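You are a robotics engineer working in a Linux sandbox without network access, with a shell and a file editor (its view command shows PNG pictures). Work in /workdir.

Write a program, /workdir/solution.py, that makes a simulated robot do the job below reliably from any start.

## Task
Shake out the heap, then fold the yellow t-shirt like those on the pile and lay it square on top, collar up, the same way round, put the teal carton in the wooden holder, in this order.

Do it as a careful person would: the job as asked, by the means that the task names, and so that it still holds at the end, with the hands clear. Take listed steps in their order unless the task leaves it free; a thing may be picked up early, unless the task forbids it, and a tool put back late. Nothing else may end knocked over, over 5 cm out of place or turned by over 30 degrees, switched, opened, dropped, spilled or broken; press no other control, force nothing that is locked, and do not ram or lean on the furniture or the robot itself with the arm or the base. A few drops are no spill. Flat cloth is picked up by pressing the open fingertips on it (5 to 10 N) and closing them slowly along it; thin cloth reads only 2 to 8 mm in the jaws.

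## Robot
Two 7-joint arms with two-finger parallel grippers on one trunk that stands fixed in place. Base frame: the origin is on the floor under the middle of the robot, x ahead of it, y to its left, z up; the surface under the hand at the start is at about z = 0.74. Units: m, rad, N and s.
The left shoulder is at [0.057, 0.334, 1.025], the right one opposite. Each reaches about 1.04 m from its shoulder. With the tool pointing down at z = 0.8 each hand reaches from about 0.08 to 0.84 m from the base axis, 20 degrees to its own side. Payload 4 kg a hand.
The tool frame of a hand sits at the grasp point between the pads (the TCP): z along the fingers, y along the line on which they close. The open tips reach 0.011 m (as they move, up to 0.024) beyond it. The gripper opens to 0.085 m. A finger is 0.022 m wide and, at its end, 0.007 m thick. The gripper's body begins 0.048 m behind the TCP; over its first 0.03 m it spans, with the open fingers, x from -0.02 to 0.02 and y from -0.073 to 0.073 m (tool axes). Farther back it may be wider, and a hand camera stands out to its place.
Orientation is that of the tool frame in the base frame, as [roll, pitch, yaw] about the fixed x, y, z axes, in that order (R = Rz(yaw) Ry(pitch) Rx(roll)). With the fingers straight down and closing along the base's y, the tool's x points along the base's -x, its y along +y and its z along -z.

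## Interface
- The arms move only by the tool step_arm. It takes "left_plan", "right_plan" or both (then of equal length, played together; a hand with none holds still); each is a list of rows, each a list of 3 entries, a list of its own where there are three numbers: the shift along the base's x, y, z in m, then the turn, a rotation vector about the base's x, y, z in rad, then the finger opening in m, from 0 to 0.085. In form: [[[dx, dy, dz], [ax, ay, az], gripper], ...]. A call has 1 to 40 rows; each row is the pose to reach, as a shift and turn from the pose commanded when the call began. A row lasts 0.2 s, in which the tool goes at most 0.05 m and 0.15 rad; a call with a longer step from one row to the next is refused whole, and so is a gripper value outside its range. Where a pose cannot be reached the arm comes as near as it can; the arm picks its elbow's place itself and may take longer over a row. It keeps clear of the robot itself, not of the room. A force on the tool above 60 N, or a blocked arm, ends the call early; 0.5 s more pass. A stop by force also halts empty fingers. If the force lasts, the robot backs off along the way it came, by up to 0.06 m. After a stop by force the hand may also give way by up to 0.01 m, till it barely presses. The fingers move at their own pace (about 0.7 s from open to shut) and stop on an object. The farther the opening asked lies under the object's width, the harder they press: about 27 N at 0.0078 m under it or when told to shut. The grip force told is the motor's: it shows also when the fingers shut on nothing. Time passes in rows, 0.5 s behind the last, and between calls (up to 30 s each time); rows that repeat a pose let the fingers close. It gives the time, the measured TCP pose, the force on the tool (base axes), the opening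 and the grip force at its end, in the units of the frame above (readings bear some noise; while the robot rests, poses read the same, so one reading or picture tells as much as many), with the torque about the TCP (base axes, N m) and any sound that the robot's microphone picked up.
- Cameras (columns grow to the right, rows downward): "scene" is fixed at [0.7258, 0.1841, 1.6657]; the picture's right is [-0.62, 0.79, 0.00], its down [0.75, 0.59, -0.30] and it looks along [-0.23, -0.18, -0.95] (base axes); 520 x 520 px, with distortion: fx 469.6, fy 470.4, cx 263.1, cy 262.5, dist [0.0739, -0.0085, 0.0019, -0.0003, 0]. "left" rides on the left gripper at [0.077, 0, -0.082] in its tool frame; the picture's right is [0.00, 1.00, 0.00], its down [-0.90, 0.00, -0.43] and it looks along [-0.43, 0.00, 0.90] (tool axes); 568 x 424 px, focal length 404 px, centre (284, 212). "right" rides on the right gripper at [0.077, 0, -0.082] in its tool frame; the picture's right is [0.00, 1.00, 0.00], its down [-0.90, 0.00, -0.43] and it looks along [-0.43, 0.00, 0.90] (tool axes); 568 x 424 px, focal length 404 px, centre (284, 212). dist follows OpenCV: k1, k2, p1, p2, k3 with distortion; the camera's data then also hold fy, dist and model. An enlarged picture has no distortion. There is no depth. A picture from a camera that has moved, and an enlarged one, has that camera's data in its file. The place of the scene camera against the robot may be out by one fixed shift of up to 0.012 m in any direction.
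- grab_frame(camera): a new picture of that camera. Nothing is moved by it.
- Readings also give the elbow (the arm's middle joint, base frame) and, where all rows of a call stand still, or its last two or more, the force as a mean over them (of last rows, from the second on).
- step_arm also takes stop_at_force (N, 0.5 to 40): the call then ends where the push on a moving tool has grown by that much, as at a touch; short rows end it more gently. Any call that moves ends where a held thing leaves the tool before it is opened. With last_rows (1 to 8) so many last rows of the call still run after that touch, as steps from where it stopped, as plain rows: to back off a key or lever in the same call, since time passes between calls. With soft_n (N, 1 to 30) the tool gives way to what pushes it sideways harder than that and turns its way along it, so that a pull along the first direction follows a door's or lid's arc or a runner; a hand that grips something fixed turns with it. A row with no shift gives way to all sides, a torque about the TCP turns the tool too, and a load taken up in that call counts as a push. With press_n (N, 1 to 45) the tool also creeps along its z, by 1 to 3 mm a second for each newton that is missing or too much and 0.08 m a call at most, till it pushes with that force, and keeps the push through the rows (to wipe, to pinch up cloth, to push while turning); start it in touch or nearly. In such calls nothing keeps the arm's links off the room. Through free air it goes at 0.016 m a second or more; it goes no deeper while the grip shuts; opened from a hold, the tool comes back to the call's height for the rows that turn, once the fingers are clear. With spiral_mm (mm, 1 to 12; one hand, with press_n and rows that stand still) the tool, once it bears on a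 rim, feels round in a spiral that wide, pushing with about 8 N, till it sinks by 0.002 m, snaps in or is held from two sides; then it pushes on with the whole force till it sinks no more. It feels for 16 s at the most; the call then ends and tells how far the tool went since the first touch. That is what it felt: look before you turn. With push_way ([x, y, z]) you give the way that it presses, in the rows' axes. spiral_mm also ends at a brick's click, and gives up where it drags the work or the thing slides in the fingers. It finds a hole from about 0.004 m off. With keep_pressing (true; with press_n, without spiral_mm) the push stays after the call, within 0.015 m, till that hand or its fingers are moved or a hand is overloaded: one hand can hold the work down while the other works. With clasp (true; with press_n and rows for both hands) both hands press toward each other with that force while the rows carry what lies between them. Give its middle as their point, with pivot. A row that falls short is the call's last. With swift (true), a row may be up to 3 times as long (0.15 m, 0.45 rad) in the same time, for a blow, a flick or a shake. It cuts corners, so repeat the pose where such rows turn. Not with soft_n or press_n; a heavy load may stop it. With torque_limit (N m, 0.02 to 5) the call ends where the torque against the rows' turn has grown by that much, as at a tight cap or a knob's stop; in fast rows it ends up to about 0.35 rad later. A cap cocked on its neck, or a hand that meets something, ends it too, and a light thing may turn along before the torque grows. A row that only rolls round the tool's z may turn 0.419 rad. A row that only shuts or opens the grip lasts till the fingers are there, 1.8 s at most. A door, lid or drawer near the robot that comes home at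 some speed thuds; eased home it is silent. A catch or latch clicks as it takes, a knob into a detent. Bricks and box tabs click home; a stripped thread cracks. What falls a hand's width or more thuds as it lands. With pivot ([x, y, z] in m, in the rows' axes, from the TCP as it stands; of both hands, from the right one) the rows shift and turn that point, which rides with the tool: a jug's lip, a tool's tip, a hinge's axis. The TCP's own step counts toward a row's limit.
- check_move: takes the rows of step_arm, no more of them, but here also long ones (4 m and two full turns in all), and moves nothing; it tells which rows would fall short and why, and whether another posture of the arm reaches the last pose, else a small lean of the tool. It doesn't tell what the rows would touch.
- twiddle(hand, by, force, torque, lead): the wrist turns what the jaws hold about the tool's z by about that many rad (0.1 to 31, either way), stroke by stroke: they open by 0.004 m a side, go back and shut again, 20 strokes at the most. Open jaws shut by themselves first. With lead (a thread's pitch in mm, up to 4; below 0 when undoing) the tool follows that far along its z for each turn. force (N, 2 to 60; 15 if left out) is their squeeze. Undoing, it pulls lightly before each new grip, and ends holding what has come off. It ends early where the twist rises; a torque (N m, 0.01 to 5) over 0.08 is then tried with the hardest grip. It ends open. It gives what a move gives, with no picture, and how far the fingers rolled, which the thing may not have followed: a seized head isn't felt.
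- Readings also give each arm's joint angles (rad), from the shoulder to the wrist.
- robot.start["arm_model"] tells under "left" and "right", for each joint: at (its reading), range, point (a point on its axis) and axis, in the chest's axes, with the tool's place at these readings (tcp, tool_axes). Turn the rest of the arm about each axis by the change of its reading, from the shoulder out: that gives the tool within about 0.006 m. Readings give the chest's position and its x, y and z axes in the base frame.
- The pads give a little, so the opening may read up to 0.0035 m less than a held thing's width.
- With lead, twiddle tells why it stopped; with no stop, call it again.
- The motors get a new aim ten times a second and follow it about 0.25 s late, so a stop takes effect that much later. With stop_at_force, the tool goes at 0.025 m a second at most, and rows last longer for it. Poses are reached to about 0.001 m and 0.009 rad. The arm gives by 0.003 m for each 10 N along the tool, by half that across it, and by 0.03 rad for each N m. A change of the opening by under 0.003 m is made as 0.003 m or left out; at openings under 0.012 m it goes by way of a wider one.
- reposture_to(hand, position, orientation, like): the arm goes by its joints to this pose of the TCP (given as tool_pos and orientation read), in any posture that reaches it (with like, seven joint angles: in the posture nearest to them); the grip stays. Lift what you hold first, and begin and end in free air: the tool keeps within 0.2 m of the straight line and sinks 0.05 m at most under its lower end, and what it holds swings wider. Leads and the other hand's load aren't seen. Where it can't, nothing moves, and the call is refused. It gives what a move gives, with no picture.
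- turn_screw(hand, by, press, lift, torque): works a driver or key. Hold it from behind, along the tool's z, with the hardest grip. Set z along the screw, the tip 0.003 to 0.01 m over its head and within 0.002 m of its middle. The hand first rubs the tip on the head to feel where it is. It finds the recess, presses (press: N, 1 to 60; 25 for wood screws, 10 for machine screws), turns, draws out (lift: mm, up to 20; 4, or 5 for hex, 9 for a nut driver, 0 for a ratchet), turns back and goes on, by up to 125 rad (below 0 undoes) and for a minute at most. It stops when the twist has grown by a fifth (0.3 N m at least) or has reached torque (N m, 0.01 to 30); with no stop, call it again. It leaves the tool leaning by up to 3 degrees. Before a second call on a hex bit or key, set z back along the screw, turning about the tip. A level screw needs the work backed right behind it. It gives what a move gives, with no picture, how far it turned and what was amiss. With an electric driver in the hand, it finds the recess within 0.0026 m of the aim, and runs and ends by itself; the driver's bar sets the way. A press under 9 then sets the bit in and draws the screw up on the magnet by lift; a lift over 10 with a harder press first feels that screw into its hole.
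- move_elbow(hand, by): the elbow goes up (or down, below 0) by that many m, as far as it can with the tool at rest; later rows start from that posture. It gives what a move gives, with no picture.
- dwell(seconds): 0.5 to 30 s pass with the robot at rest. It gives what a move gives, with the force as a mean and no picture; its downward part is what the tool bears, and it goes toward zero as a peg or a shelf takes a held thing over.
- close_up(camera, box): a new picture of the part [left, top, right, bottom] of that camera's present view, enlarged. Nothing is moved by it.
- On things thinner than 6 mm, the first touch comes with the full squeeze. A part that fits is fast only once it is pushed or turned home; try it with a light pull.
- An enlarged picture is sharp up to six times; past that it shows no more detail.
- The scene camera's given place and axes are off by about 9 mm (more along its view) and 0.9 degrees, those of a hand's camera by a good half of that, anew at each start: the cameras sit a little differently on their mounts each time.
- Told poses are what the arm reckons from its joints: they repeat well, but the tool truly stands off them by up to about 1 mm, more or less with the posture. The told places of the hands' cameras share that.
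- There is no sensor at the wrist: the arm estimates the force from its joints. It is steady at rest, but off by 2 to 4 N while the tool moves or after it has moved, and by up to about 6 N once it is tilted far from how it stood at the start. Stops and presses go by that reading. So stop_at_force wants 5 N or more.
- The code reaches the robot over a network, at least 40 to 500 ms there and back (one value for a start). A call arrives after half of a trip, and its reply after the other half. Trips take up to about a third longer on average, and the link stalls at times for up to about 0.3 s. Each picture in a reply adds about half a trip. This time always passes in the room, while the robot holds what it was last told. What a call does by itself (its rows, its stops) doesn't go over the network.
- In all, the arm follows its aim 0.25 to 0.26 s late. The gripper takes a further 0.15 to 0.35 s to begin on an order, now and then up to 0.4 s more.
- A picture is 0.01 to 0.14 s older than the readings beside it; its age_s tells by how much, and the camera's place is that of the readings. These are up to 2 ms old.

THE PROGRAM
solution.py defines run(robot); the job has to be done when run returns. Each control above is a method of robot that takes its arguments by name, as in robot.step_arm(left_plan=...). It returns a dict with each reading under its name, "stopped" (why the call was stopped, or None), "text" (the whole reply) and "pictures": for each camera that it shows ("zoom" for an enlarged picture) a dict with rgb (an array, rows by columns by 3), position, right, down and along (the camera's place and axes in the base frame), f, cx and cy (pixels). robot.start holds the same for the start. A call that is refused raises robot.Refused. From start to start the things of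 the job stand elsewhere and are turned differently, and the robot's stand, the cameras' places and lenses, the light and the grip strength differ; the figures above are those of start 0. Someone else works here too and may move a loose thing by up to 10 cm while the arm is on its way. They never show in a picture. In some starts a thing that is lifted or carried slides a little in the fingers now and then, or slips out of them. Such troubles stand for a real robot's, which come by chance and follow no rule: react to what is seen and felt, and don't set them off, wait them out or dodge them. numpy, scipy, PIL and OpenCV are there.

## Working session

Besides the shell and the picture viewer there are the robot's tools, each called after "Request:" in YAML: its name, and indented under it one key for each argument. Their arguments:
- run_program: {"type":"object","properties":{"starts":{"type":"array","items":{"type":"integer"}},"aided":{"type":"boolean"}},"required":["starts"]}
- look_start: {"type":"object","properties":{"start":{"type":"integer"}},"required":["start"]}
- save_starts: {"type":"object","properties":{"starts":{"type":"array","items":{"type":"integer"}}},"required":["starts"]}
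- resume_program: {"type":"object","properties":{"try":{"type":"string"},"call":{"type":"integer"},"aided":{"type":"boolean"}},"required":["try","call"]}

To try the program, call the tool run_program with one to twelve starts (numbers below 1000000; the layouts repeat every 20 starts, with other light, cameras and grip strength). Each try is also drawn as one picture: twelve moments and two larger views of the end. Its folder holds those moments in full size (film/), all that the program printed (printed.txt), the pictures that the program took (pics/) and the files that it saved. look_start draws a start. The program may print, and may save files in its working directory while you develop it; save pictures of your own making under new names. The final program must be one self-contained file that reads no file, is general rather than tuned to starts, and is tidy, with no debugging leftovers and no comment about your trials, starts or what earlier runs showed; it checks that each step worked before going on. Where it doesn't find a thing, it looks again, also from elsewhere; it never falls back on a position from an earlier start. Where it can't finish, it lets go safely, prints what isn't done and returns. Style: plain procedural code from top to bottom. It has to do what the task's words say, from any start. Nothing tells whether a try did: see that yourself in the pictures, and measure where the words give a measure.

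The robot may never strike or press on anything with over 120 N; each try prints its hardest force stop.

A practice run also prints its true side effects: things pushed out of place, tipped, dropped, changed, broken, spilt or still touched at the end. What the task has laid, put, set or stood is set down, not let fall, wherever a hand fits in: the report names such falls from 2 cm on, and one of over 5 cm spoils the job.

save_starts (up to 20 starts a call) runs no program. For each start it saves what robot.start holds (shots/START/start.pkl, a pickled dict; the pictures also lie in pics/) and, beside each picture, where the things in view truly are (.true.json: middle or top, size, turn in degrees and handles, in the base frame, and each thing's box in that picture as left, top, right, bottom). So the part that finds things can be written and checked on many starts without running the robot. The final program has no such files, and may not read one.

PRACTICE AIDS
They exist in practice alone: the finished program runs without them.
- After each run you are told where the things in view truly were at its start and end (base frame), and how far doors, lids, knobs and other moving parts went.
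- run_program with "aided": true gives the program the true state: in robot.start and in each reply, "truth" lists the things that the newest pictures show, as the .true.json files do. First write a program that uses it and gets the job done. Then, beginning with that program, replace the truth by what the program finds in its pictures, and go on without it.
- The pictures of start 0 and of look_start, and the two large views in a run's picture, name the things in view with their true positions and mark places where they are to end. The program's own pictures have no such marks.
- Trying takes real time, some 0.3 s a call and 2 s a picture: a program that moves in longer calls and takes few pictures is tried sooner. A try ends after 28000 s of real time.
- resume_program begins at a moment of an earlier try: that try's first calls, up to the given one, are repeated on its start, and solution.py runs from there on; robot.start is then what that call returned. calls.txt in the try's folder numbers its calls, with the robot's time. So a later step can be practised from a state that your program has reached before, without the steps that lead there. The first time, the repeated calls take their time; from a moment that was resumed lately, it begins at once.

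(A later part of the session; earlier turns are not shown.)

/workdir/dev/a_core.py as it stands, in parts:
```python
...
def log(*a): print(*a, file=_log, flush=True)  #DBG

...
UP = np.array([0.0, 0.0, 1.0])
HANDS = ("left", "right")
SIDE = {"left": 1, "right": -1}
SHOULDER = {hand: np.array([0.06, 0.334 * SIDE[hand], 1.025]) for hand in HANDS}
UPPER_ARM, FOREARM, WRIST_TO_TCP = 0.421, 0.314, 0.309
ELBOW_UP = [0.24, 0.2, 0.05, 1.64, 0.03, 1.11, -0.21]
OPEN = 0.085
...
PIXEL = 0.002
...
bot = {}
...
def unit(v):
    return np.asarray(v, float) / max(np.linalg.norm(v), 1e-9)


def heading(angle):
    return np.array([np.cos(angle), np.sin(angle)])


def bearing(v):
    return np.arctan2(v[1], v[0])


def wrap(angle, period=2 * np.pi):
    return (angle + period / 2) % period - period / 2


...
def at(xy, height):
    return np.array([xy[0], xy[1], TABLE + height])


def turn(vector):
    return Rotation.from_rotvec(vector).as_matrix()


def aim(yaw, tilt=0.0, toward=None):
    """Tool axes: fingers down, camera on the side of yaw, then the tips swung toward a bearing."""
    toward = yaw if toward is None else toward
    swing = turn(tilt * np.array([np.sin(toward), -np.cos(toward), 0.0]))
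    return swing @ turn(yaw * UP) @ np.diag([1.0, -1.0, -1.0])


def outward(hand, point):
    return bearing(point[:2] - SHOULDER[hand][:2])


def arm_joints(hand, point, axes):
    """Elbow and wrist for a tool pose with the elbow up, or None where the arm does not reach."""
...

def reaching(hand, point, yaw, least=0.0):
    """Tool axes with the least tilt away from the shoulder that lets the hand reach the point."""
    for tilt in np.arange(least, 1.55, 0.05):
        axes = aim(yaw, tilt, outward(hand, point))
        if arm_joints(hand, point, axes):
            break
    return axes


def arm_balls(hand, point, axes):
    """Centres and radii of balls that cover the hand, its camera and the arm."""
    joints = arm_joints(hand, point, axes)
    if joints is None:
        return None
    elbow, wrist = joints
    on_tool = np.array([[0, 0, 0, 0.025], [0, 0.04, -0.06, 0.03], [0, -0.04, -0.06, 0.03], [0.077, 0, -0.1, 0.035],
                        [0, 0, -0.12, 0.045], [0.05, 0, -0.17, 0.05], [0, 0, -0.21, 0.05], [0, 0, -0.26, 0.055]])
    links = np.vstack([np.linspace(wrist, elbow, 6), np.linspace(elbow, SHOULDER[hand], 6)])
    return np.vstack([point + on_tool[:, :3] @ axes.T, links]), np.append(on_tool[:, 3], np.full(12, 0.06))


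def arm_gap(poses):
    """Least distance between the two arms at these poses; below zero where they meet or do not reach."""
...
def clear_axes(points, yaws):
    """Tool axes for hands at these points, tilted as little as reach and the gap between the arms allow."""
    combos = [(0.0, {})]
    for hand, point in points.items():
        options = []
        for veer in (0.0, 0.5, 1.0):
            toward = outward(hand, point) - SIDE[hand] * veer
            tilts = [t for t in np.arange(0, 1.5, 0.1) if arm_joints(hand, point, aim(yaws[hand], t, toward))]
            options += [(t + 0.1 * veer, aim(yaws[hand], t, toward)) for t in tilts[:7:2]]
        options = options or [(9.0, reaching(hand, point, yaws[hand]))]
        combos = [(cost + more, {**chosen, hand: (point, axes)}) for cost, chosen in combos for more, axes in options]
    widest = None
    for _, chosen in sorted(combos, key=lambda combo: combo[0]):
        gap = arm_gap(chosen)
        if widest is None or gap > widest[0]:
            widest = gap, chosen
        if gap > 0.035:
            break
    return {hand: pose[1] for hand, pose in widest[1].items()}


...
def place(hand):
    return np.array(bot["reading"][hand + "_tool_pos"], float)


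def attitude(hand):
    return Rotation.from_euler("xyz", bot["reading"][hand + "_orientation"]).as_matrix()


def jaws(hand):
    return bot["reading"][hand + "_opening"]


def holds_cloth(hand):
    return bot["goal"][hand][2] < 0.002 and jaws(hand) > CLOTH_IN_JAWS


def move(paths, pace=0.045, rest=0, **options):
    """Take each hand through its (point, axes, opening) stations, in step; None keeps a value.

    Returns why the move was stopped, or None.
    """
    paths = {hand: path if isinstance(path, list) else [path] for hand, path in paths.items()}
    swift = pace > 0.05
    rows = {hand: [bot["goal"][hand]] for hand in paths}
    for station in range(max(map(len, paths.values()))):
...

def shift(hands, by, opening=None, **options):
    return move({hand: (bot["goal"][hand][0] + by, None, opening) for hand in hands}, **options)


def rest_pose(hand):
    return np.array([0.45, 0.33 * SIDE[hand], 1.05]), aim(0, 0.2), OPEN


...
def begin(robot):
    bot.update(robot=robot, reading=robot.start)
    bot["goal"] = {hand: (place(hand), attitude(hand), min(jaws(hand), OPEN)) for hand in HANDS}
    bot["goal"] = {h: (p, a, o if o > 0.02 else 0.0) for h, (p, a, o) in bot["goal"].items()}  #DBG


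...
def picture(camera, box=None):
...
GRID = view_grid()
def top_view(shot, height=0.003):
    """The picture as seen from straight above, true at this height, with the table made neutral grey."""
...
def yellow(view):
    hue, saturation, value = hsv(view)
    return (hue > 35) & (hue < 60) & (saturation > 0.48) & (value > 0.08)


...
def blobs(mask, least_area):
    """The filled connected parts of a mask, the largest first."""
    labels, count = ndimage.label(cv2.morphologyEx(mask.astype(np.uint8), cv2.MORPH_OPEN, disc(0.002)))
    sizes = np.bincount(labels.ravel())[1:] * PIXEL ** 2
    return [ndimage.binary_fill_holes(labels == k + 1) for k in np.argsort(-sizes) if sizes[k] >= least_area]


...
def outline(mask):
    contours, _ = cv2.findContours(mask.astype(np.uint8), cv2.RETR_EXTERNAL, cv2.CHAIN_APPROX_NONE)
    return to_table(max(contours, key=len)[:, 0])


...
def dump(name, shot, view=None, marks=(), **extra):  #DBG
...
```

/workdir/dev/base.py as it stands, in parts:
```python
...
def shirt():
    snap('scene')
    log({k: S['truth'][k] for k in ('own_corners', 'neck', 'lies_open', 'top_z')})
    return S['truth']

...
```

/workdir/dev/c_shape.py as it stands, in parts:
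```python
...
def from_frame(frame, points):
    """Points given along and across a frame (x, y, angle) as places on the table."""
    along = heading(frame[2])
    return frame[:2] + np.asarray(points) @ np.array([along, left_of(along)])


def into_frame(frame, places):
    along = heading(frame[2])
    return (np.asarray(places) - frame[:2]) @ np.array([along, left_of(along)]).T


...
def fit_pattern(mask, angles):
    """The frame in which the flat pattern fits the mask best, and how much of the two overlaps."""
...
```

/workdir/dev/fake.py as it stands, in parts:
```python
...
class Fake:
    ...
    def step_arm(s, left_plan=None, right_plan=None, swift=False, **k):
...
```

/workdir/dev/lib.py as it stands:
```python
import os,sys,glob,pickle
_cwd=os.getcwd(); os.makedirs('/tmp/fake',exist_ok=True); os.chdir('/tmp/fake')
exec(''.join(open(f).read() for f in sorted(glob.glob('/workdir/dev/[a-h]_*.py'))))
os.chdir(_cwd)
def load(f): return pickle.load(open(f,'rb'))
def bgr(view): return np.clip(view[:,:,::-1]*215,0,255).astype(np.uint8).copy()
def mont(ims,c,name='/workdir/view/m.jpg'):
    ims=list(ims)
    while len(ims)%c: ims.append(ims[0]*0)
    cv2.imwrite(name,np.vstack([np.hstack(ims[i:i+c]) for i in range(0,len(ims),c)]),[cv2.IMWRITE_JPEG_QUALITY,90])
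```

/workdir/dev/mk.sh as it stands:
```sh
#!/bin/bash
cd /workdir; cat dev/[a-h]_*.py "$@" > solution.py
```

View /workdir/view/m.jpg

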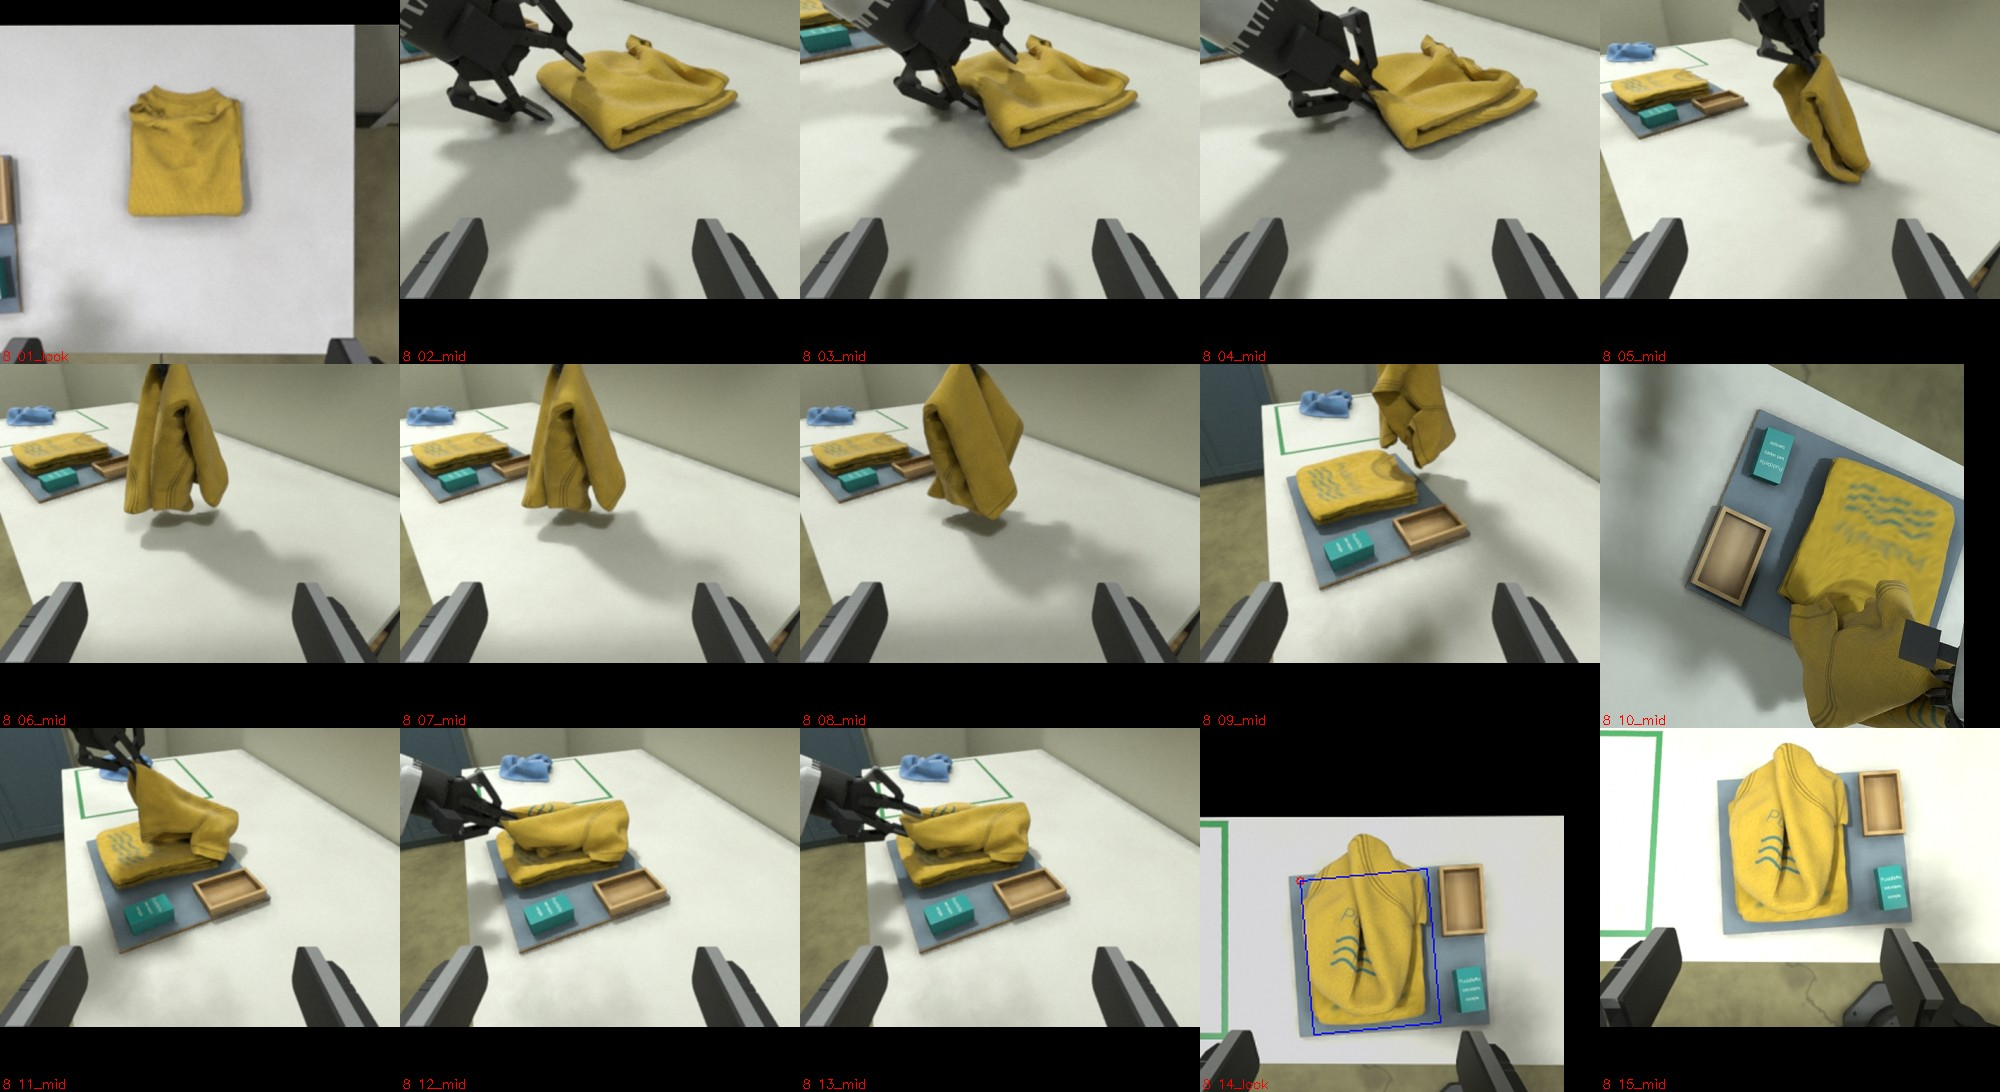

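```bash
cd /workdir; cat > /tmp/t.py <<'E'
exec(open('/workdir/dev/lib.py').read())
import json
for s in range(20):
    th=[t for f in glob.glob(f'shots/{s}/pics/*.true.json') for t in json.load(open(f))['things']]
    p=max((t for t in th if t['name'].startswith('folded')),key=lambda t:t['centre'][2])
    c=[t for t in th if t['name']=='teal carton'][0]; h=[t for t in th if t['name']=='wooden holder'][0]
    pf=np.array([*p['centre'][:2],np.radians(p['yaw']+90)])
    far=np.append(from_frame(pf,[0.115,-0.075]),1.0); near=np.append(from_frame(pf,[-0.1,-0.075]),0.805); nl=np.append(from_frame(pf,[-0.1,0.075]),0.805)
    print(s,p['centre'][:2],p['yaw']+90,'far %.3f az %.0f'%(np.linalg.norm(far-SHOULDER['right']),np.degrees(outward('right',far)-pf[2])),'near %.3f az %.0f'%(np.linalg.norm(near-SHOULDER['right']),np.degrees(outward('right',near)-pf[2])),'left near',np.round(nl[:2],2),'carton',np.round(into_frame(pf,c['centre'][:2]),3),'holder',np.round(into_frame(pf,h['top'][:2]),3))
E
python3 /tmp/t.py; cat dev/kin.py
```

```text
0 [0.66, 0.446] -5.0 far 0.993 az 49 near 0.896 az 60 left near [0.57 0.53] carton [-0.072 -0.162] holder [ 0.074 -0.163]
import numpy as np, pickle
from scipy.spatial.transform import Rotation as Rot
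st=pickle.load(open('/workdir/shots/0/start.pkl','rb'))
def rodr(a,t):
    K=np.array([[0,-a[2],a[1]],[a[2],0,-a[0]],[-a[1],a[0],0]])
    return np.eye(3)+np.sin(t)*K+(1-np.cos(t))*K@K
class Arm:
    def __init__(s,h):
        m=st['arm_model'][h]; s.at=np.array(m['at']); s.rng=np.array(m['range']); s.P=np.array(m['point'])+st['chest position']; s.A=np.array(m['axis']); s.A/=np.linalg.norm(s.A,axis=1)[:,None]
        s.tcp=np.array(m['tcp'])+st['chest position']; s.R=np.array(m['tool_axes']).T
    def fk(s,q):
        R=np.eye(3);t=np.zeros(3);Ps=[];As=[]
        for i in range(7):
            p=R@s.P[i]+t;a=R@s.A[i];Ps.append(p);As.append(a)
            Q=rodr(a,q[i]-s.at[i]);R=Q@R;t=Q@(t-p)+p
        return R@s.tcp+t,R@s.R,np.array(Ps),np.array(As)
    def ik(s,p,R,q=None,n=80):
        q=s.at.copy() if q is None else q.copy()
        for _ in range(n):
            x,Rx,Ps,As=s.fk(q)
            e=np.r_[p-x,0.3*Rot.from_matrix(R@Rx.T).as_rotvec()]
            if np.linalg.norm(e)<5e-4:break
            J=np.vstack([np.cross(As,x-Ps).T,0.3*As.T])
            e2=e*min(1,0.1/np.linalg.norm(e))
            free=np.ones(7)
            for k in range(3):
                Jf=J*free
                dq=Jf.T@np.linalg.solve(Jf@Jf.T+3e-4*np.eye(6),e2)
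                bad=((q+dq>s.rng[:,1])&(q>=s.rng[:,1]-1e-3))|((q+dq<s.rng[:,0])&(q<=s.rng[:,0]+1e-3))
                if not (bad&(free>0)).any():break
                free[bad]=0
            q=np.clip(q+dq,s.rng[:,0],s.rng[:,1])
        return q,np.linalg.norm(e)
DOWN=np.diag([-1.,1,-1])
def ry(a): return Rot.from_rotvec([0,a,0]).as_matrix()
def rx(a): return Rot.from_rotvec([a,0,0]).as_matrix()
def rz(a): return Rot.from_rotvec([0,0,a]).as_matrix()
if __name__=='__main__':
    a=Arm('right')
    for tilt in (0,-0.4,-0.8,-1.2,-1.57):
        print('tilt',tilt,' x ranges for y=-0.33,0,0.2,0.45')
        for z in (0.74,0.8,0.9,1.0,1.1,1.2,1.3,1.4,1.5):
            out=[]
            for y in (-0.33,0,0.2,0.45):
                ok=[x for x in np.arange(0.2,1.12,0.03) if a.ik(np.array([x,y,z]),ry(tilt)@DOWN,n=40)[1]<2e-3]
                out.append('%.2f-%.2f'%(min(ok),max(ok)) if ok else '   --    ')
            print('  z',z,out)Traceback (most recent call last):
  File "/tmp/t.py", line 5, in <module>
    p=max((t for t in th if t['name'].startswith('folded')),key=lambda t:t['centre'][2])
ValueError: max() iterable argument is empty
```

```bash
cd /workdir; ls shots/1 shots/1/pics; python3 - <<'E'
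import json,glob
for s in range(20):
    th=[t for f in glob.glob(f'shots/{s}/pics/*.true.json') for t in json.load(open(f))['things']]
    print(s,[(t['name'][:6],t.get('centre',t.get('top')),t.get('yaw')) for t in th if t['name'][:4] in('fold','pile')])
E
```

```text
shots/1:
pics
start.pkl

shots/1/pics:
000_left.json
000_left.png
000_left.true.json
000_right.json
000_right.png
000_right.true.json
000_scene.json
000_scene.png
000_scene.true.json
0 [('folded', [0.66, 0.446, 0.78], -95.0), ('pile b', [0.661, 0.405, 0.753], -96.0), ('folded', [0.67, 0.445, 0.759], -97.0), ('folded', [0.66, 0.446, 0.78], -95.0), ('pile b', [0.661, 0.405, 0.753], -96.0), ('folded', [0.67, 0.445, 0.759], -97.0), ('folded', [0.66, 0.446, 0.78], -95.0), ('pile b', [0.661, 0.405, 0.753], -96.0), ('folded', [0.67, 0.445, 0.759], -97.0)]
1 []
2 [('folded', [0.624, 0.421, 0.78], -94.0), ('pile b', [0.626, 0.381, 0.753], -95.0), ('folded', [0.634, 0.421, 0.759], -96.0), ('folded', [0.624, 0.421, 0.78], -94.0), ('pile b', [0.626, 0.381, 0.753], -95.0), ('folded', [0.634, 0.421, 0.759], -96.0), ('folded', [0.624, 0.421, 0.78], -94.0), ('pile b', [0.626, 0.381, 0.753], -95.0), ('folded', [0.634, 0.421, 0.759], -96.0)]
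3 [('folded', [0.68, 0.453, 0.78], -105.0), ('pile b', [0.673, 0.413, 0.753], -106.0), ('folded', [0.689, 0.453, 0.759], -107.0), ('folded', [0.68, 0.453, 0.78], -105.0), ('pile b', [0.673, 0.413, 0.753], -106.0), ('folded', [0.689, 0.453, 0.759], -107.0), ('folded', [0.68, 0.453, 0.78], -105.0), ('pile b', [0.673, 0.413, 0.753], -106.0), ('folded', [0.689, 0.453, 0.759], -107.0)]
4 [('folded', [0.651, 0.442, 0.78], -96.0), ('pile b', [0.651, 0.401, 0.753], -97.0), ('folded', [0.661, 0.439, 0.759], -98.0), ('folded', [0.651, 0.442, 0.78], -96.0), ('pile b', [0.651, 0.401, 0.753], -97.0), ('folded', [0.661, 0.439, 0.759], -98.0), ('folded', [0.651, 0.442, 0.78], -96.0), ('pile b', [0.651, 0.401, 0.753], -97.0), ('folded', [0.661, 0.439, 0.759], -98.0)]
5 [('folded', [0.668, 0.444, 0.78], -96.0), ('pile b', [0.668, 0.404, 0.753], -97.0), ('folded', [0.678, 0.442, 0.759], -98.0), ('folded', [0.668, 0.444, 0.78], -96.0), ('pile b', [0.668, 0.404, 0.753], -97.0), ('folded', [0.678, 0.442, 0.759], -98.0), ('folded', [0.668, 0.444, 0.78], -96.0), ('pile b', [0.668, 0.404, 0.753], -97.0), ('folded', [0.678, 0.442, 0.759], -98.0)]
6 [('folded', [0.632, 0.445, 0.78], -95.0), ('pile b', [0.633, 0.404, 0.753], -96.0), ('folded', [0.642, 0.444, 0.759], -97.0), ('folded', [0.632, 0.445, 0.78], -95.0), ('pile b', [0.633, 0.404, 0.753], -96.0), ('folded', [0.642, 0.444, 0.759], -97.0), ('folded', [0.632, 0.445, 0.78], -95.0), ('pile b', [0.633, 0.404, 0.753], -96.0), ('folded', [0.642, 0.444, 0.759], -97.0)]
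7 [('folded', [0.616, 0.415, 0.78], -90.0), ('pile b', [0.62, 0.375, 0.753], -91.0), ('folded', [0.626, 0.418, 0.759], -93.0), ('folded', [0.616, 0.415, 0.78], -90.0), ('pile b', [0.62, 0.375, 0.753], -91.0), ('folded', [0.626, 0.418, 0.759], -93.0), ('folded', [0.616, 0.415, 0.78], -90.0), ('pile b', [0.62, 0.375, 0.753], -91.0), ('folded', [0.626, 0.418, 0.759], -93.0)]
8 [('folded', [0.629, 0.428, 0.78], -85.0), ('pile b', [0.637, 0.388, 0.753], -86.0), ('folded', [0.641, 0.435, 0.759], -87.0), ('folded', [0.629, 0.428, 0.78], -85.0), ('pile b', [0.637, 0.388, 0.753], -86.0), ('folded', [0.641, 0.435, 0.759], -87.0), ('folded', [0.629, 0.428, 0.78], -85.0), ('pile b', [0.637, 0.388, 0.753], -86.0), ('folded', [0.641, 0.435, 0.759], -87.0)]
9 [('pile b', [0.626, 0.408, 0.753], -89.0), ('folded', [0.62, 0.448, 0.78], -88.0), ('folded', [0.63, 0.453, 0.759], -91.0), ('pile b', [0.626, 0.408, 0.753], -89.0), ('folded', [0.62, 0.448, 0.78], -88.0), ('folded', [0.63, 0.453, 0.759], -91.0), ('pile b', [0.626, 0.408, 0.753], -89.0), ('folded', [0.62, 0.448, 0.78], -88.0), ('folded', [0.63, 0.453, 0.759], -91.0)]
10 [('folded', [0.625, 0.437, 0.78], -93.0), ('pile b', [0.627, 0.397, 0.753], -95.0), ('folded', [0.635, 0.437, 0.759], -96.0), ('folded', [0.625, 0.437, 0.78], -93.0), ('pile b', [0.627, 0.397, 0.753], -95.0), ('folded', [0.635, 0.437, 0.759], -96.0), ('folded', [0.625, 0.437, 0.78], -93.0), ('pile b', [0.627, 0.397, 0.753], -95.0), ('folded', [0.635, 0.437, 0.759], -96.0)]
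11 [('folded', [0.619, 0.424, 0.78], -92.0), ('pile b', [0.622, 0.384, 0.753], -93.0), ('folded', [0.629, 0.425, 0.759], -95.0), ('folded', [0.619, 0.424, 0.78], -92.0), ('pile b', [0.622, 0.384, 0.753], -93.0), ('folded', [0.629, 0.425, 0.759], -95.0), ('folded', [0.619, 0.424, 0.78], -92.0), ('pile b', [0.622, 0.384, 0.753], -93.0), ('folded', [0.629, 0.425, 0.759], -95.0)]
12 [('pile b', [0.627, 0.378, 0.753], -94.0), ('folded', [0.625, 0.418, 0.78], -93.0), ('folded', [0.635, 0.419, 0.759], -95.0), ('pile b', [0.627, 0.378, 0.753], -94.0), ('folded', [0.625, 0.418, 0.78], -93.0), ('folded', [0.635, 0.419, 0.759], -95.0), ('pile b', [0.627, 0.378, 0.753], -94.0), ('folded', [0.625, 0.418, 0.78], -93.0), ('folded', [0.635, 0.419, 0.759], -95.0)]
13 [('pile b', [0.651, 0.405, 0.753], -101.0), ('folded', [0.654, 0.446, 0.78], -99.0), ('folded', [0.663, 0.443, 0.759], -102.0), ('pile b', [0.651, 0.405, 0.753], -101.0), ('folded', [0.654, 0.446, 0.78], -99.0), ('folded', [0.663, 0.443, 0.759], -102.0), ('pile b', [0.651, 0.405, 0.753], -101.0), ('folded', [0.654, 0.446, 0.78], -99.0), ('folded', [0.663, 0.443, 0.759], -102.0)]
14 [('pile b', [0.672, 0.384, 0.753], -102.0), ('folded', [0.675, 0.424, 0.78], -101.0), ('folded', [0.685, 0.422, 0.759], -104.0), ('pile b', [0.672, 0.384, 0.753], -102.0), ('folded', [0.675, 0.424, 0.78], -101.0), ('folded', [0.685, 0.422, 0.759], -104.0), ('pile b', [0.672, 0.384, 0.753], -102.0), ('folded', [0.675, 0.424, 0.78], -101.0), ('folded', [0.685, 0.422, 0.759], -104.0)]
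15 [('folded', [0.63, 0.43, 0.78], -84.0), ('pile b', [0.639, 0.39, 0.753], -85.0), ('folded', [0.642, 0.438, 0.759], -86.0), ('folded', [0.63, 0.43, 0.78], -84.0), ('pile b', [0.639, 0.39, 0.753], -85.0), ('folded', [0.642, 0.438, 0.759], -86.0), ('folded', [0.63, 0.43, 0.78], -84.0), ('pile b', [0.639, 0.39, 0.753], -85.0), ('folded', [0.642, 0.438, 0.759], -86.0)]
16 [('folded', [0.613, 0.436, 0.78], -80.0), ('pile b', [0.624, 0.397, 0.753], -82.0), ('folded', [0.624, 0.448, 0.759], -83.0), ('folded', [0.613, 0.436, 0.78], -80.0), ('pile b', [0.624, 0.397, 0.753], -82.0), ('folded', [0.624, 0.448, 0.759], -83.0), ('folded', [0.613, 0.436, 0.78], -80.0), ('pile b', [0.624, 0.397, 0.753], -82.0), ('folded', [0.624, 0.448, 0.759], -83.0)]
17 [('folded', [0.595, 0.422, 0.78], -90.0), ('pile b', [0.599, 0.382, 0.753], -91.0), ('folded', [0.605, 0.425, 0.759], -93.0), ('folded', [0.595, 0.422, 0.78], -90.0), ('pile b', [0.599, 0.382, 0.753], -91.0), ('folded', [0.605, 0.425, 0.759], -93.0), ('folded', [0.595, 0.422, 0.78], -90.0), ('pile b', [0.599, 0.382, 0.753], -91.0), ('folded', [0.605, 0.425, 0.759], -93.0)]
18 [('folded', [0.638, 0.436, 0.78], -91.0), ('pile b', [0.641, 0.396, 0.753], -93.0), ('folded', [0.648, 0.438, 0.759], -94.0), ('folded', [0.638, 0.436, 0.78], -91.0), ('pile b', [0.641, 0.396, 0.753], -93.0), ('folded', [0.648, 0.438, 0.759], -94.0), ('folded', [0.638, 0.436, 0.78], -91.0), ('pile b', [0.641, 0.396, 0.753], -93.0), ('folded', [0.648, 0.438, 0.759], -94.0)]
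19 [('folded', [0.684, 0.444, 0.78], -104.0), ('pile b', [0.678, 0.404, 0.753], -105.0), ('folded', [0.694, 0.444, 0.759], -106.0), ('folded', [0.684, 0.444, 0.78], -104.0), ('pile b', [0.678, 0.404, 0.753], -105.0), ('folded', [0.694, 0.444, 0.759], -106.0), ('folded', [0.684, 0.444, 0.78], -104.0), ('pile b', [0.678, 0.404, 0.753], -105.0), ('folded', [0.694, 0.444, 0.759], -106.0)]
```

```bash
cd /workdir; cat shots/1/pics/000_scene.true.json; echo; sed -i 's/for s in range(20):/for s in [0]+list(range(2,20)):/' /tmp/t.py; python3 /tmp/t.py
```

```text
{"time_s": 0.0, "things": [{"name": "yellow t-shirt", "centre": [0.652, 0.07, 0.775], "corners": [[0.559, 0.071, 0.747], [0.643, -0.034, 0.747], [0.771, 0.076, 0.752], [0.681, 0.176, 0.742]], "top_z": 0.857, "own_corners": [[0.608, 0.077, 0.741], [0.658, 0.097, 0.742], [0.767, 0.08, 0.741], [0.612, 0.012, 0.741]], "lies_open": 0.18, "neck": [0.681, 0.069, 0.796], "box": [155, 226, 264, 329]}, {"name": "teal carton", "centre": [0.565, 0.307, 0.763], "size": [0.038, 0.07, 0.028], "yaw": -107.0, "tilt": 0, "foot_top_z": [0.749, 0.777], "box": [214, 391, 257, 430]}, {"name": "wooden holder", "top": [0.7, 0.256, 0.753], "size": [0.056, 0.096], "yaw": -111.0}]}
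0 [0.66, 0.446] -5.0 far 0.993 az 49 near 0.896 az 60 left near [0.57 0.53] carton [-0.072 -0.162] holder [ 0.074 -0.163]
2 [0.624, 0.421] -4.0 far 0.952 az 49 near 0.855 az 60 left near [0.53 0.5 ] carton [-0.072 -0.16 ] holder [ 0.073 -0.163]
3 [0.68, 0.453] -15.0 far 0.988 az 59 near 0.922 az 71 left near [0.6  0.55] carton [-0.073 -0.16 ] holder [ 0.072 -0.164]
4 [0.651, 0.442] -6.0 far 0.981 az 51 near 0.888 az 62 left near [0.56 0.53] carton [-0.073 -0.161] holder [ 0.072 -0.163]
5 [0.668, 0.444] -6.0 far 0.995 az 50 near 0.899 az 61 left near [0.58 0.53] carton [-0.074 -0.161] holder [ 0.071 -0.163]
6 [0.632, 0.445] -5.0 far 0.972 az 51 near 0.880 az 62 left near [0.54 0.53] carton [-0.072 -0.161] holder [ 0.073 -0.163]
7 [0.616, 0.415] 0.0 far 0.951 az 45 near 0.843 az 56 left near [0.52 0.49] carton [-0.074 -0.16 ] holder [ 0.071 -0.164]
8 [0.629, 0.428] 5.0 far 0.981 az 40 near 0.858 az 50 left near [0.52 0.49] carton [-0.072 -0.161] holder [ 0.072 -0.164]
9 [0.62, 0.448] 2.0 far 0.982 az 44 near 0.870 az 55 left near [0.52 0.52] carton [-0.074 -0.161] holder [ 0.071 -0.164]
10 [0.625, 0.437] -3.0 far 0.966 az 49 near 0.868 az 60 left near [0.53 0.52] carton [-0.075 -0.16 ] holder [ 0.071 -0.164]
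11 [0.619, 0.424] -2.0 far 0.955 az 47 near 0.853 az 58 left near [0.52 0.5 ] carton [-0.073 -0.161] holder [ 0.072 -0.164]
12 [0.625, 0.418] -3.0 far 0.953 az 48 near 0.852 az 59 left near [0.53 0.5 ] carton [-0.073 -0.161] holder [ 0.073 -0.163]
13 [0.654, 0.446] -9.0 far 0.979 az 54 near 0.896 az 65 left near [0.57 0.54] carton [-0.075 -0.161] holder [ 0.071 -0.164]
14 [0.675, 0.424] -11.0 far 0.974 az 54 near 0.892 az 65 left near [0.59 0.52] carton [-0.074 -0.16 ] holder [ 0.071 -0.163]
15 [0.63, 0.43] 6.0 far 0.986 az 39 near 0.859 az 49 left near [0.52 0.49] carton [-0.073 -0.161] holder [ 0.072 -0.164]
16 [0.613, 0.436] 10.0 far 0.987 az 37 near 0.853 az 45 left near [0.5  0.49] carton [-0.075 -0.159] holder [ 0.071 -0.164]
17 [0.595, 0.422] 0.0 far 0.942 az 46 near 0.837 az 57 left near [0.5 0.5] carton [-0.074 -0.161] holder [ 0.071 -0.164]
18 [0.638, 0.436] -1.0 far 0.979 az 46 near 0.872 az 57 left near [0.54 0.51] carton [-0.074 -0.16 ] holder [ 0.071 -0.165]
19 [0.684, 0.444] -14.0 far 0.987 az 57 near 0.916 az 69 left near [0.61 0.54] carton [-0.073 -0.161] holder [ 0.072 -0.164]
```

View /workdir/shots/1/pics/000_scene.png

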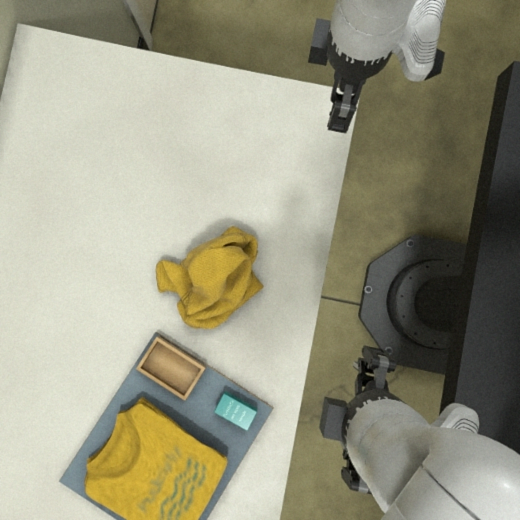

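```bash
cd /workdir; mkdir -p dev/old; cp dev/a_core.py dev/b_cloth.py dev/old/; python3 - <<'E'
s=open('dev/a_core.py').read()
a=s.index('def reaching('); b=s.index('def arm_balls')
s=s[:a]+'''def within_reach(hand, point, axes):
    """The pose, swung about the fingertips as little as it takes for the arm to reach it."""
    tip = point + TIP * axes[:, 2]
    swing = unit(np.cross(axes[:, 2], tip - SHOULDER[hand]))
    near = np.linalg.norm(point - WRIST_TO_TCP * axes[:, 2] - SHOULDER[hand]) < 0.3
    for angle in np.arange(0, 1.6, 0.02):
        swung = turn((-angle if near else angle) * swing) @ axes
        if arm_joints(hand, tip - TIP * swung[:, 2], swung):
            return tip - TIP * swung[:, 2], swung
    return point, axes


'''+s[b:]
s=s.replace("UPPER_ARM, FOREARM, WRIST_TO_TCP = 0.421, 0.314, 0.309","UPPER_ARM, FOREARM, WRIST_TO_TCP, TIP = 0.421, 0.314, 0.309, 0.02")
s=s.replace("options = options or [(9.0, reaching(hand, point, yaws[hand]))]","options = options or [(9.0, within_reach(hand, point, aim(yaws[hand]))[1])]")
a=s.index('def move('); b=s.index('def shift(')
s=s[:a]+'''def subdivide(stations, longest, widest):
    """Rows of {hand: (point, axes, opening)} from the first station through the others, in bounded steps."""
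    rows = []
    for start, end in zip(stations, stations[1:]):
        legs = {hand: (end[hand][0] - start[hand][0], Rotation.from_matrix(end[hand][1] @ start[hand][1].T).as_rotvec())
                for hand in end}
        count = max(max(np.linalg.norm(way) / longest, np.linalg.norm(spin) / widest, 1) for way, spin in legs.values())
        for share in np.linspace(0, 1, int(np.ceil(count)) + 1)[1:]:
            rows.append({hand: (start[hand][0] + share * way, turn(share * spin) @ start[hand][1], end[hand][2])
                         for hand, (way, spin) in legs.items()})
    return rows


def move(paths, pace=0.045, rest=0, **options):
    """Take each hand through its (point, axes, opening) stations, in step; None keeps a value.

    Returns why the move did not get to its end, or None.
    """
    paths = {hand: path if isinstance(path, list) else [path] for hand, path in paths.items()}
    stations = [{hand: bot["goal"][hand] for hand in paths}]
    for k in range(max(map(len, paths.values()))):
        stations.append({hand: [old if new is None else new for old, new in zip(stations[-1][hand], path[:k + 1][-1])]
                         for hand, path in paths.items()})
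    swift = pace > 0.05
    rows = [{hand: (*within_reach(hand, *pose[:2]), pose[2]) for hand, pose in row.items()}
            for row in subdivide(stations, pace, 0.26 if swift else 0.12)]
    rows = subdivide(stations[:1] + rows, *((0.148, 0.4) if swift else (0.049, 0.148)))
    rows += rows[-1:] * (rest + swift)
    if swift:
        options["swift"] = True
    log('  rows', len(rows), 'gap %.3f' % min(arm_gap({**bot['goal'], **row}) for row in rows[::2] + rows[-1:]))  #DBG
    for first in range(0, len(rows), 40):
        batch, plans = rows[first:first + 40], {}
        for hand in paths:
            point, axes, _ = bot["goal"][hand]
            plans[hand + "_plan"] = [[(p - point).tolist(), Rotation.from_matrix(a @ axes.T).as_rotvec().tolist(), float(o)]
                                     for p, a, o in (row[hand] for row in batch)]
        _t = time.time()  #DBG
        bot["reading"] = bot["robot"].step_arm(**plans, **options)
        stopped = bot["reading"]["stopped"]
        for hand, (point, axes, opening) in batch[-1].items():
            log(' ', hand[0], 't=%.1f' % bot['reading']['time'], 'w%.0f' % (time.time() - _t), np.round(place(hand), 3), 'e%.3f' % np.linalg.norm(place(hand) - point), 'r%.2f' % Rotation.from_matrix(attitude(hand) @ axes.T).magnitude(), jaws(hand), bot['reading'][hand + '_wrist_force'], np.round(bot['reading'][hand + '_joint angles'], 1).tolist(), (stopped or '')[:90])  #DBG
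            if "press_n" in options:
                point = place(hand) - 0.0003 * options["press_n"] * UP
            elif stopped or np.linalg.norm(place(hand) - point) > 0.012 or angle_between(attitude(hand), axes) > 0.1:
                point, axes, stopped = place(hand), attitude(hand), stopped or "the arm fell short"
            bot["goal"][hand] = point, axes, opening
        if stopped:
            return stopped
    return None


'''+s[b:]
s=s.replace('''def aim(yaw''','''def angle_between(axes, others):
    return Rotation.from_matrix(axes @ others.T).magnitude()


def aim(yaw''')
open('dev/a_core.py','w').write(s)
E
cat > dev/b_cloth.py <<'E'


# ---------------------------------------------------------------- handling cloth

LAY_Y = -0.07


def fingertips(axes, opening):
    """From the TCP to the lowest edge of the fingertips."""
    return axes @ [-0.011 * np.clip(8 * axes[2, 0], -1, 1), 0, 0.024 - 0.013 * (opening / OPEN) ** 2]


def holding(point, axes):
    """The station of a shut hand that has its cloth at this point."""
    return point - TIP * axes[:, 2], axes, None


def held(hand):
    point, axes, _ = bot["goal"][hand]
    return point + TIP * axes[:, 2]


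def pinch_poses(hand, spot, across, facing=None, opening=0.04):
    """Reachable (cost, point, axes, yaw) to pinch a spot, the best first.

    The jaws should close along across, with the camera on the side of the bearing facing.
    """
    poses = []
    facing = outward(hand, spot) if facing is None else facing
    for twist in np.arange(-1.5, 1.51, 0.15):
        yaw = facing + wrap(bearing(across) + np.pi / 2 + twist - facing, np.pi)
        for tilt in np.arange(-0.4, 1.01, 0.1):
            axes = aim(yaw, tilt)
            point = at(spot, 0) - fingertips(axes, opening)
            if abs(wrap(yaw - outward(hand, spot))) < 2.5 and arm_joints(hand, point, axes):
                poses.append((twist ** 2 + (0.6 if tilt > 0 else 1.2) * tilt ** 2, point, axes, yaw))
    return sorted(poses, key=lambda pose: pose[0])


def plan_pinch(spots, opening=0.04):
    """(cost, {hand: (point, axes, yaw)}) for {hand: (spot, across[, facing])} with the arms clear of each other."""
    choices = {hand: pinch_poses(hand, *spots[hand], opening=opening) for hand in spots}
    combos = [(0.0, {})]
    for hand, poses in choices.items():
        combos = [(cost + pose[0], {**chosen, hand: pose[1:]}) for cost, chosen in combos for pose in poses[:80]]
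    for cost, chosen in sorted(combos, key=lambda combo: combo[0])[:3000:1 if len(spots) == 1 else 5]:
        if arm_gap(chosen) > 0.025:
            return cost, chosen
    return np.inf, None


def approach(poses, opening, height=0.08):
    """Bring the hands over their poses, and the idle hand out of the way."""
    goals = {hand: [(poses[hand][0] + height * UP, poses[hand][1], opening) if hand in poses else rest_pose(hand)]
             for hand in HANDS}
    if max(np.linalg.norm(goals[hand][0][0] - bot["goal"][hand][0]) for hand in poses) > 0.2:
        for hand in poses:
            goals[hand].insert(0, (goals[hand][0][0] + [0, 0.06 * SIDE[hand], 0.06], poses[hand][1], opening))
    move(goals, pace=0.09)


def pinch(poses, opening=0.04):
    """Press the open fingertips on the cloth and close them; tells whether every hand has cloth."""
    approach(poses, opening)
    move({hand: (pose[0] + 0.003 * UP, pose[1], None) for hand, pose in poses.items()}, pace=0.03)
    move({hand: [(None, None, opening), (None, None, 0.0)] for hand in poses}, press_n=7, push_way=[0, 0, -1])
    return all(holds_cloth(hand) for hand in poses)


def let_go(away, opening=0.035):
    """Open the jaws and leave the way given for each hand, then upward."""
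    move({hand: (None, None, opening) for hand in away})
    move({hand: [(bot["goal"][hand][0] + np.append(way, height), None, None) for height in (0.015, 0.08)]
          for hand, way in away.items()})


def shake(hands):
    """Jerk the hanging shirt up and down, to and fro."""
    jerks = [np.array([0.05, 0, -0.09]), np.array([0.05, 0, -0.09]), np.zeros(3), np.zeros(3)] * 3
    return move({hand: [(bot["goal"][hand][0] + jerk, None, None) for jerk in jerks] for hand in hands}, pace=0.14)


def look_at_table():
    """Top view and mask of the loose shirt."""
    move({"left": rest_pose("left"), "right": (np.array([0.53, LAY_Y, 1.3]), aim(0, 0.55), OPEN)}, pace=0.09)
    shot = picture("right")
    view = top_view(shot)
    found = blobs(yellow(view) & (GRID[..., 1] < 0.27), 0.005)
    bot['shot'] = shot  #DBG
    return view, found[0]


def corners(mask):
    """The corners of the shirt's hull in order, each as (place, way out, share of cloth around it)."""
    hull = cv2.convexHull(outline(mask).astype(np.float32))
    found = []
    cloth = GRID[mask]
    for point in cv2.approxPolyDP(hull, 0.014, True)[:, 0]:
        near = cloth[np.linalg.norm(cloth - point, axis=1) < 0.05]
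        found.append((point.astype(float), unit(point - near.mean(axis=0)), len(near) * PIXEL ** 2 / (np.pi * 0.05 ** 2)))
    return found


def farthest(mask, way):
    points = outline(mask)
    reach = points @ way
    return points[reach > reach.max() - 0.003].mean(axis=0)
E
cat > dev/dbg.py <<'E'


def look(marks=()):  #DBG
    view, mask = look_at_table()  #DBG
    dump('look', bot['shot'], view, marks, zoom=picture('right', [120, 30, 448, 330]))  #DBG
    return mask  #DBG
def scene(box=None): dump('mid', picture('scene', box))  #DBG
E
cat > dev/e11.py <<'E'


def hang(yaws):
    """Lift the shirt by two points, pull it taut and shake it."""
    line = (held("left") - held("right"))[:2]
    middle, width = (held("left") + held("right"))[:2] / 2, np.linalg.norm(line)
    swing = wrap(np.pi / 2 - bearing(line))
    stations = {hand: [] for hand in HANDS}
    for share, height in ((0, 0.12), (0.25, 0.24), (0.5, 0.34), (0.75, 0.44), (1, 0.52)):
        centre = middle + share * (np.array([0.66, LAY_Y]) - middle)
        half = 0.47 * width * heading(bearing(line) + share * swing)
        points = {hand: at(centre + SIDE[hand] * half, height) for hand in HANDS}
        axes = clear_axes(points, {hand: yaws[hand] + share * (np.copysign(np.pi / 2, yaws[hand] + swing) - yaws[hand]) for hand in HANDS})
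        for hand in HANDS:
            stations[hand].append((points[hand], axes[hand], None))
    yaws = {hand: np.copysign(np.pi / 2, yaws[hand] + swing) for hand in HANDS}
    move(stations)
    extra = (0.54 - width) / 2
    move({hand: (bot["goal"][hand][0] + [0, SIDE[hand] * extra, 0], None, None) for hand in HANDS},
         pace=0.003, stop_at_force=5)
    width = held("left")[1] - held("right")[1] - 0.012
    log('WIDTH', width)  #DBG
    shift(HANDS, np.zeros(3))
    move({hand: (bot["goal"][hand][0] - [0, SIDE[hand] * 0.006, 0], None, None) for hand in HANDS})
    shake(HANDS)
    return yaws, width


def run(robot):
    begin(robot)
    mask = look()
    frame, fit = fit_pattern(mask, [0])
    spots = {}
    for hand in HANDS:
        out = heading(frame[2] + SIDE[hand] * 0.75 * np.pi)
        spots[hand] = farthest(mask, out) - 0.014 * out, out, -SIDE[hand] * np.pi / 2
    cost, poses = plan_pinch(spots)
    log(cost, [p[2] for p in poses.values()])
    log('pinched', pinch(poses))
    yaws, width = hang({h: p[2] for h, p in poses.items()})
    scene()
    def line(x, height, done):
        return {hand: holding(at([x, LAY_Y + SIDE[hand] * width / 2], height), aim(yaws[hand] + done * SIDE[hand] * np.pi / 4, 0.4)) for hand in HANDS}
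    path = [line(0.5, 0.5, 0), line(0.40, 0.46, 0), line(0.41, 0.30, 0)]
    move({hand: [s[hand] for s in path] for hand in HANDS}, pace=0.04)
    scene()
    path = [line(0.5, 0.22, 0), line(0.62, 0.16, 0.3)]
    move({hand: [s[hand] for s in path] for hand in HANDS}, pace=0.04)
    scene()
    path = [line(0.78, 0.09, 0.7), line(0.905, 0.025, 1)]
    move({hand: [s[hand] for s in path] for hand in HANDS}, pace=0.04)
    scene()
    let_go({hand: np.array([0.01, 0.02 * SIDE[hand]]) for hand in HANDS})
    look()
E
dev/mk.sh dev/dbg.py dev/e11.py; python3 dev/fake.py runs/009_start4/09_look.pkl; cut -c1-60 /tmp/fake/log.txt | head -60; tail -3 runs/009_start4/calls.txt
```

```text
ok 0.3436141014099121
  rows 14 gap 0.286
  l t=3.3 w0 [0.45 0.33 1.05] e0.000 r0.00 0.085 [0.0, 0.0, 
  r t=3.3 w0 [ 0.53 -0.07  1.3 ] e0.000 r0.00 0.085 [0.0, 0.
DUMP 01_look 
1.6073040943878116e-30 [np.float64(-2.360179385980925), np.f
  rows 12 gap 0.101
  l t=6.2 w0 [0.487 0.031 0.841] e0.000 r0.00 0.04 [0.0, 0.0
  r t=6.2 w0 [ 0.52  -0.246  0.841] e0.000 r0.00 0.04 [0.0, 
  rows 3 gap 0.101
  l t=7.3 w0 [0.487 0.031 0.764] e0.000 r0.00 0.04 [0.0, 0.0
  r t=7.3 w0 [ 0.52  -0.246  0.764] e0.000 r0.00 0.04 [0.0, 
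  rows 2 gap 0.101
  l t=8.2 w0 [0.487 0.031 0.764] e0.000 r0.00 0.003 [0.0, 0.
  r t=8.2 w0 [ 0.52  -0.246  0.764] e0.000 r0.00 0.003 [0.0,
pinched True
  rows 15 gap 0.050
  l t=11.7 w0 [0.66  0.061 1.262] e0.002 r0.00 0.003 [0.0, 0
  r t=11.7 w0 [ 0.66  -0.201  1.262] e0.002 r0.00 0.003 [0.0
  rows 44 gap 0.081
  l t=20.2 w0 [0.66  0.073 1.262] e0.107 r0.00 0.003 [0.0, 0
  r t=20.2 w0 [ 0.66  -0.213  1.262] e0.107 r0.00 0.003 [0.0
WIDTH 0.2668797896176896
  rows 1 gap 0.098
  l t=20.9 w0 [0.66  0.073 1.262] e0.000 r0.00 0.003 [0.0, 0
  r t=20.9 w0 [ 0.66  -0.213  1.262] e0.000 r0.00 0.003 [0.0
  rows 1 gap 0.086
  l t=21.6 w0 [0.66  0.067 1.262] e0.000 r0.00 0.003 [0.0, 0
  r t=21.6 w0 [ 0.66  -0.207  1.262] e0.000 r0.00 0.003 [0.0
  rows 13 gap 0.086
  l t=24.7 w0 [0.66  0.067 1.262] e0.000 r0.00 0.003 [0.0, 0
  r t=24.7 w0 [ 0.66  -0.207  1.262] e0.000 r0.00 0.003 [0.0
  rows 13 gap 0.099
  l t=27.8 w0 [0.41  0.071 1.058] e0.000 r0.00 0.003 [0.0, 0
  r t=27.8 w0 [ 0.41  -0.211  1.058] e0.000 r0.00 0.003 [0.0
  rows 8 gap 0.148
  l t=29.9 w0 [0.618 0.071 0.918] e0.000 r0.00 0.003 [0.0, 0
  r t=29.9 w0 [ 0.618 -0.211  0.918] e0.000 r0.00 0.003 [0.0
  rows 9 gap 0.151
  l t=32.2 w0 [0.896 0.07  0.782] e0.000 r0.00 0.003 [0.0, 0
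  r t=32.2 w0 [ 0.897 -0.209  0.782] e0.000 r0.00 0.003 [0.0
  rows 1 gap 0.172
  l t=32.9 w0 [0.896 0.07  0.782] e0.000 r0.00 0.035 [0.0, 0
  r t=32.9 w0 [ 0.897 -0.209  0.782] e0.000 r0.00 0.035 [0.0
  rows 3 gap 0.213
  l t=34.0 w0 [0.905 0.09  0.861] e0.000 r0.00 0.035 [0.0, 0
  r t=34.0 w0 [ 0.906 -0.229  0.862] e0.000 r0.00 0.035 [0.0
  rows 8 gap 0.229
  l t=36.1 w0 [0.45 0.33 1.05] e0.000 r0.00 0.085 [0.0, 0.0,
  r t=36.1 w0 [ 0.53 -0.07  1.3 ] e0.000 r0.00 0.085 [0.0, 0
DUMP 06_look {'own_corners': [[0.722, 0.063, 0.741], [0.672,
57 148.4 s step_arm
58 148.7 s grab_frame
59 149.2 s close_up
```

Request:
resume_program:
  try: "009_start4"
  call: 57
  aided: true

```text
start 4: the program ran to its end; ended at 195 s after 23 calls; force stops 0; side effects: none; picture: runs/013_start4/film.png
truly, at the start (base frame, m): yellow t-shirt middle [0.656, 0.073, 0.772], its own corners (two of the hem, then the upper outer ends) [[0.66, -0.006, 0.741], [0.651, 0.066, 0.741], [0.754, 0.123, 0.741], [0.579, 0.019, 0.741]], the middle of its top edge [0.678, 0.157, 0.745], 20% lying open; teal carton middle [0.562, 0.289, 0.763], turned -93.0 degrees; wooden holder top [0.706, 0.272, 0.753], turned -97.0 degrees; folded yellow t-shirt middle [0.651, 0.442, 0.78], turned -96.0 degrees; pile board middle [0.651, 0.401, 0.753], turned -97.0 degrees; folded yellow t-shirt middle [0.661, 0.439, 0.759], turned -98.0 degrees
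truly, at the end (base frame, m): yellow t-shirt middle [0.733, -0.086, 0.746], its own corners (two of the hem, then the upper outer ends) [[0.901, 0.038, 0.754], [0.905, -0.196, 0.763], [0.606, -0.206, 0.748], [0.605, 0.08, 0.758]], the middle of its top edge [0.537, -0.11, 0.745], 82% lying open; teal carton middle [0.562, 0.289, 0.763], turned -93.0 degrees; wooden holder top [0.706, 0.272, 0.753], turned -97.0 degrees; folded yellow t-shirt middle [0.651, 0.442, 0.78], turned -96.0 degrees; pile board middle [0.651, 0.401, 0.753], turned -97.0 degrees; folded yellow t-shirt middle [0.661, 0.439, 0.759], turned -98.0 degrees
```

```bash
cd /workdir; cat > dev/r.sh <<'E'
#!/bin/bash
# usage: r.sh width [pattern]  : montage + short log of the last run
cd /workdir; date; d=$(ls -d runs/* | tail -1); n=$(basename $d | cut -c1-3); python3 dev/grid.py $n "${2:-look|mid}" ${1:-400}
grep -v -e '^  rows' -e 'e0.00[0-9] r0.0[0-3].*\] $' -e '^DUMP.*mid' $d/log.txt | cut -c1-220; tail -3 $d/calls.txt | head -1; tail -5 $d/printed.txt
E
chmod +x dev/r.sh; dev/r.sh 500
```

```text
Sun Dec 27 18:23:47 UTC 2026
DUMP 01_look {'own_corners': [[0.461, 0.035, 0.742], [0.487, -0.244, 0.751], [0.836, -0.244, 0.751], [0.776, 0.081, 0.741]], 'neck': [0.887, -0.115, 0.742], 'lies_open': 0.9, 'top_z': 0.775}
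1.6073040943878116e-30 [np.float64(-2.3602333624232337), np.float64(2.352155617961456)]
pinched True
  l t=168.8 w14 [0.658 0.084 1.259] e0.093 r0.00 0.0024 [-2.0, -1.2, -0.6] [0.0, 0.5, -0.8, 0.8, 0.5, 1.4, 1.0] stopped in row 10 (left hand): the force on the tool changed by as much as was asked; the 
  r t=168.8 w14 [ 0.659 -0.223  1.259] e0.094 r0.00 0.0035 [0.5, 1.4, 1.9] [0.0, 0.4, -0.3, 0.8, 0.1, 1.5, 1.3] stopped in row 10 (left hand): the force on the tool changed by as much as was asked; the 
WIDTH 0.2881968012140398
DUMP 06_look {'own_corners': [[0.901, 0.038, 0.754], [0.905, -0.196, 0.763], [0.606, -0.206, 0.748], [0.605, 0.08, 0.758]], 'neck': [0.537, -0.11, 0.745], 'lies_open': 0.82, 'top_z': 0.775}
78 193.4 s step_arm
```

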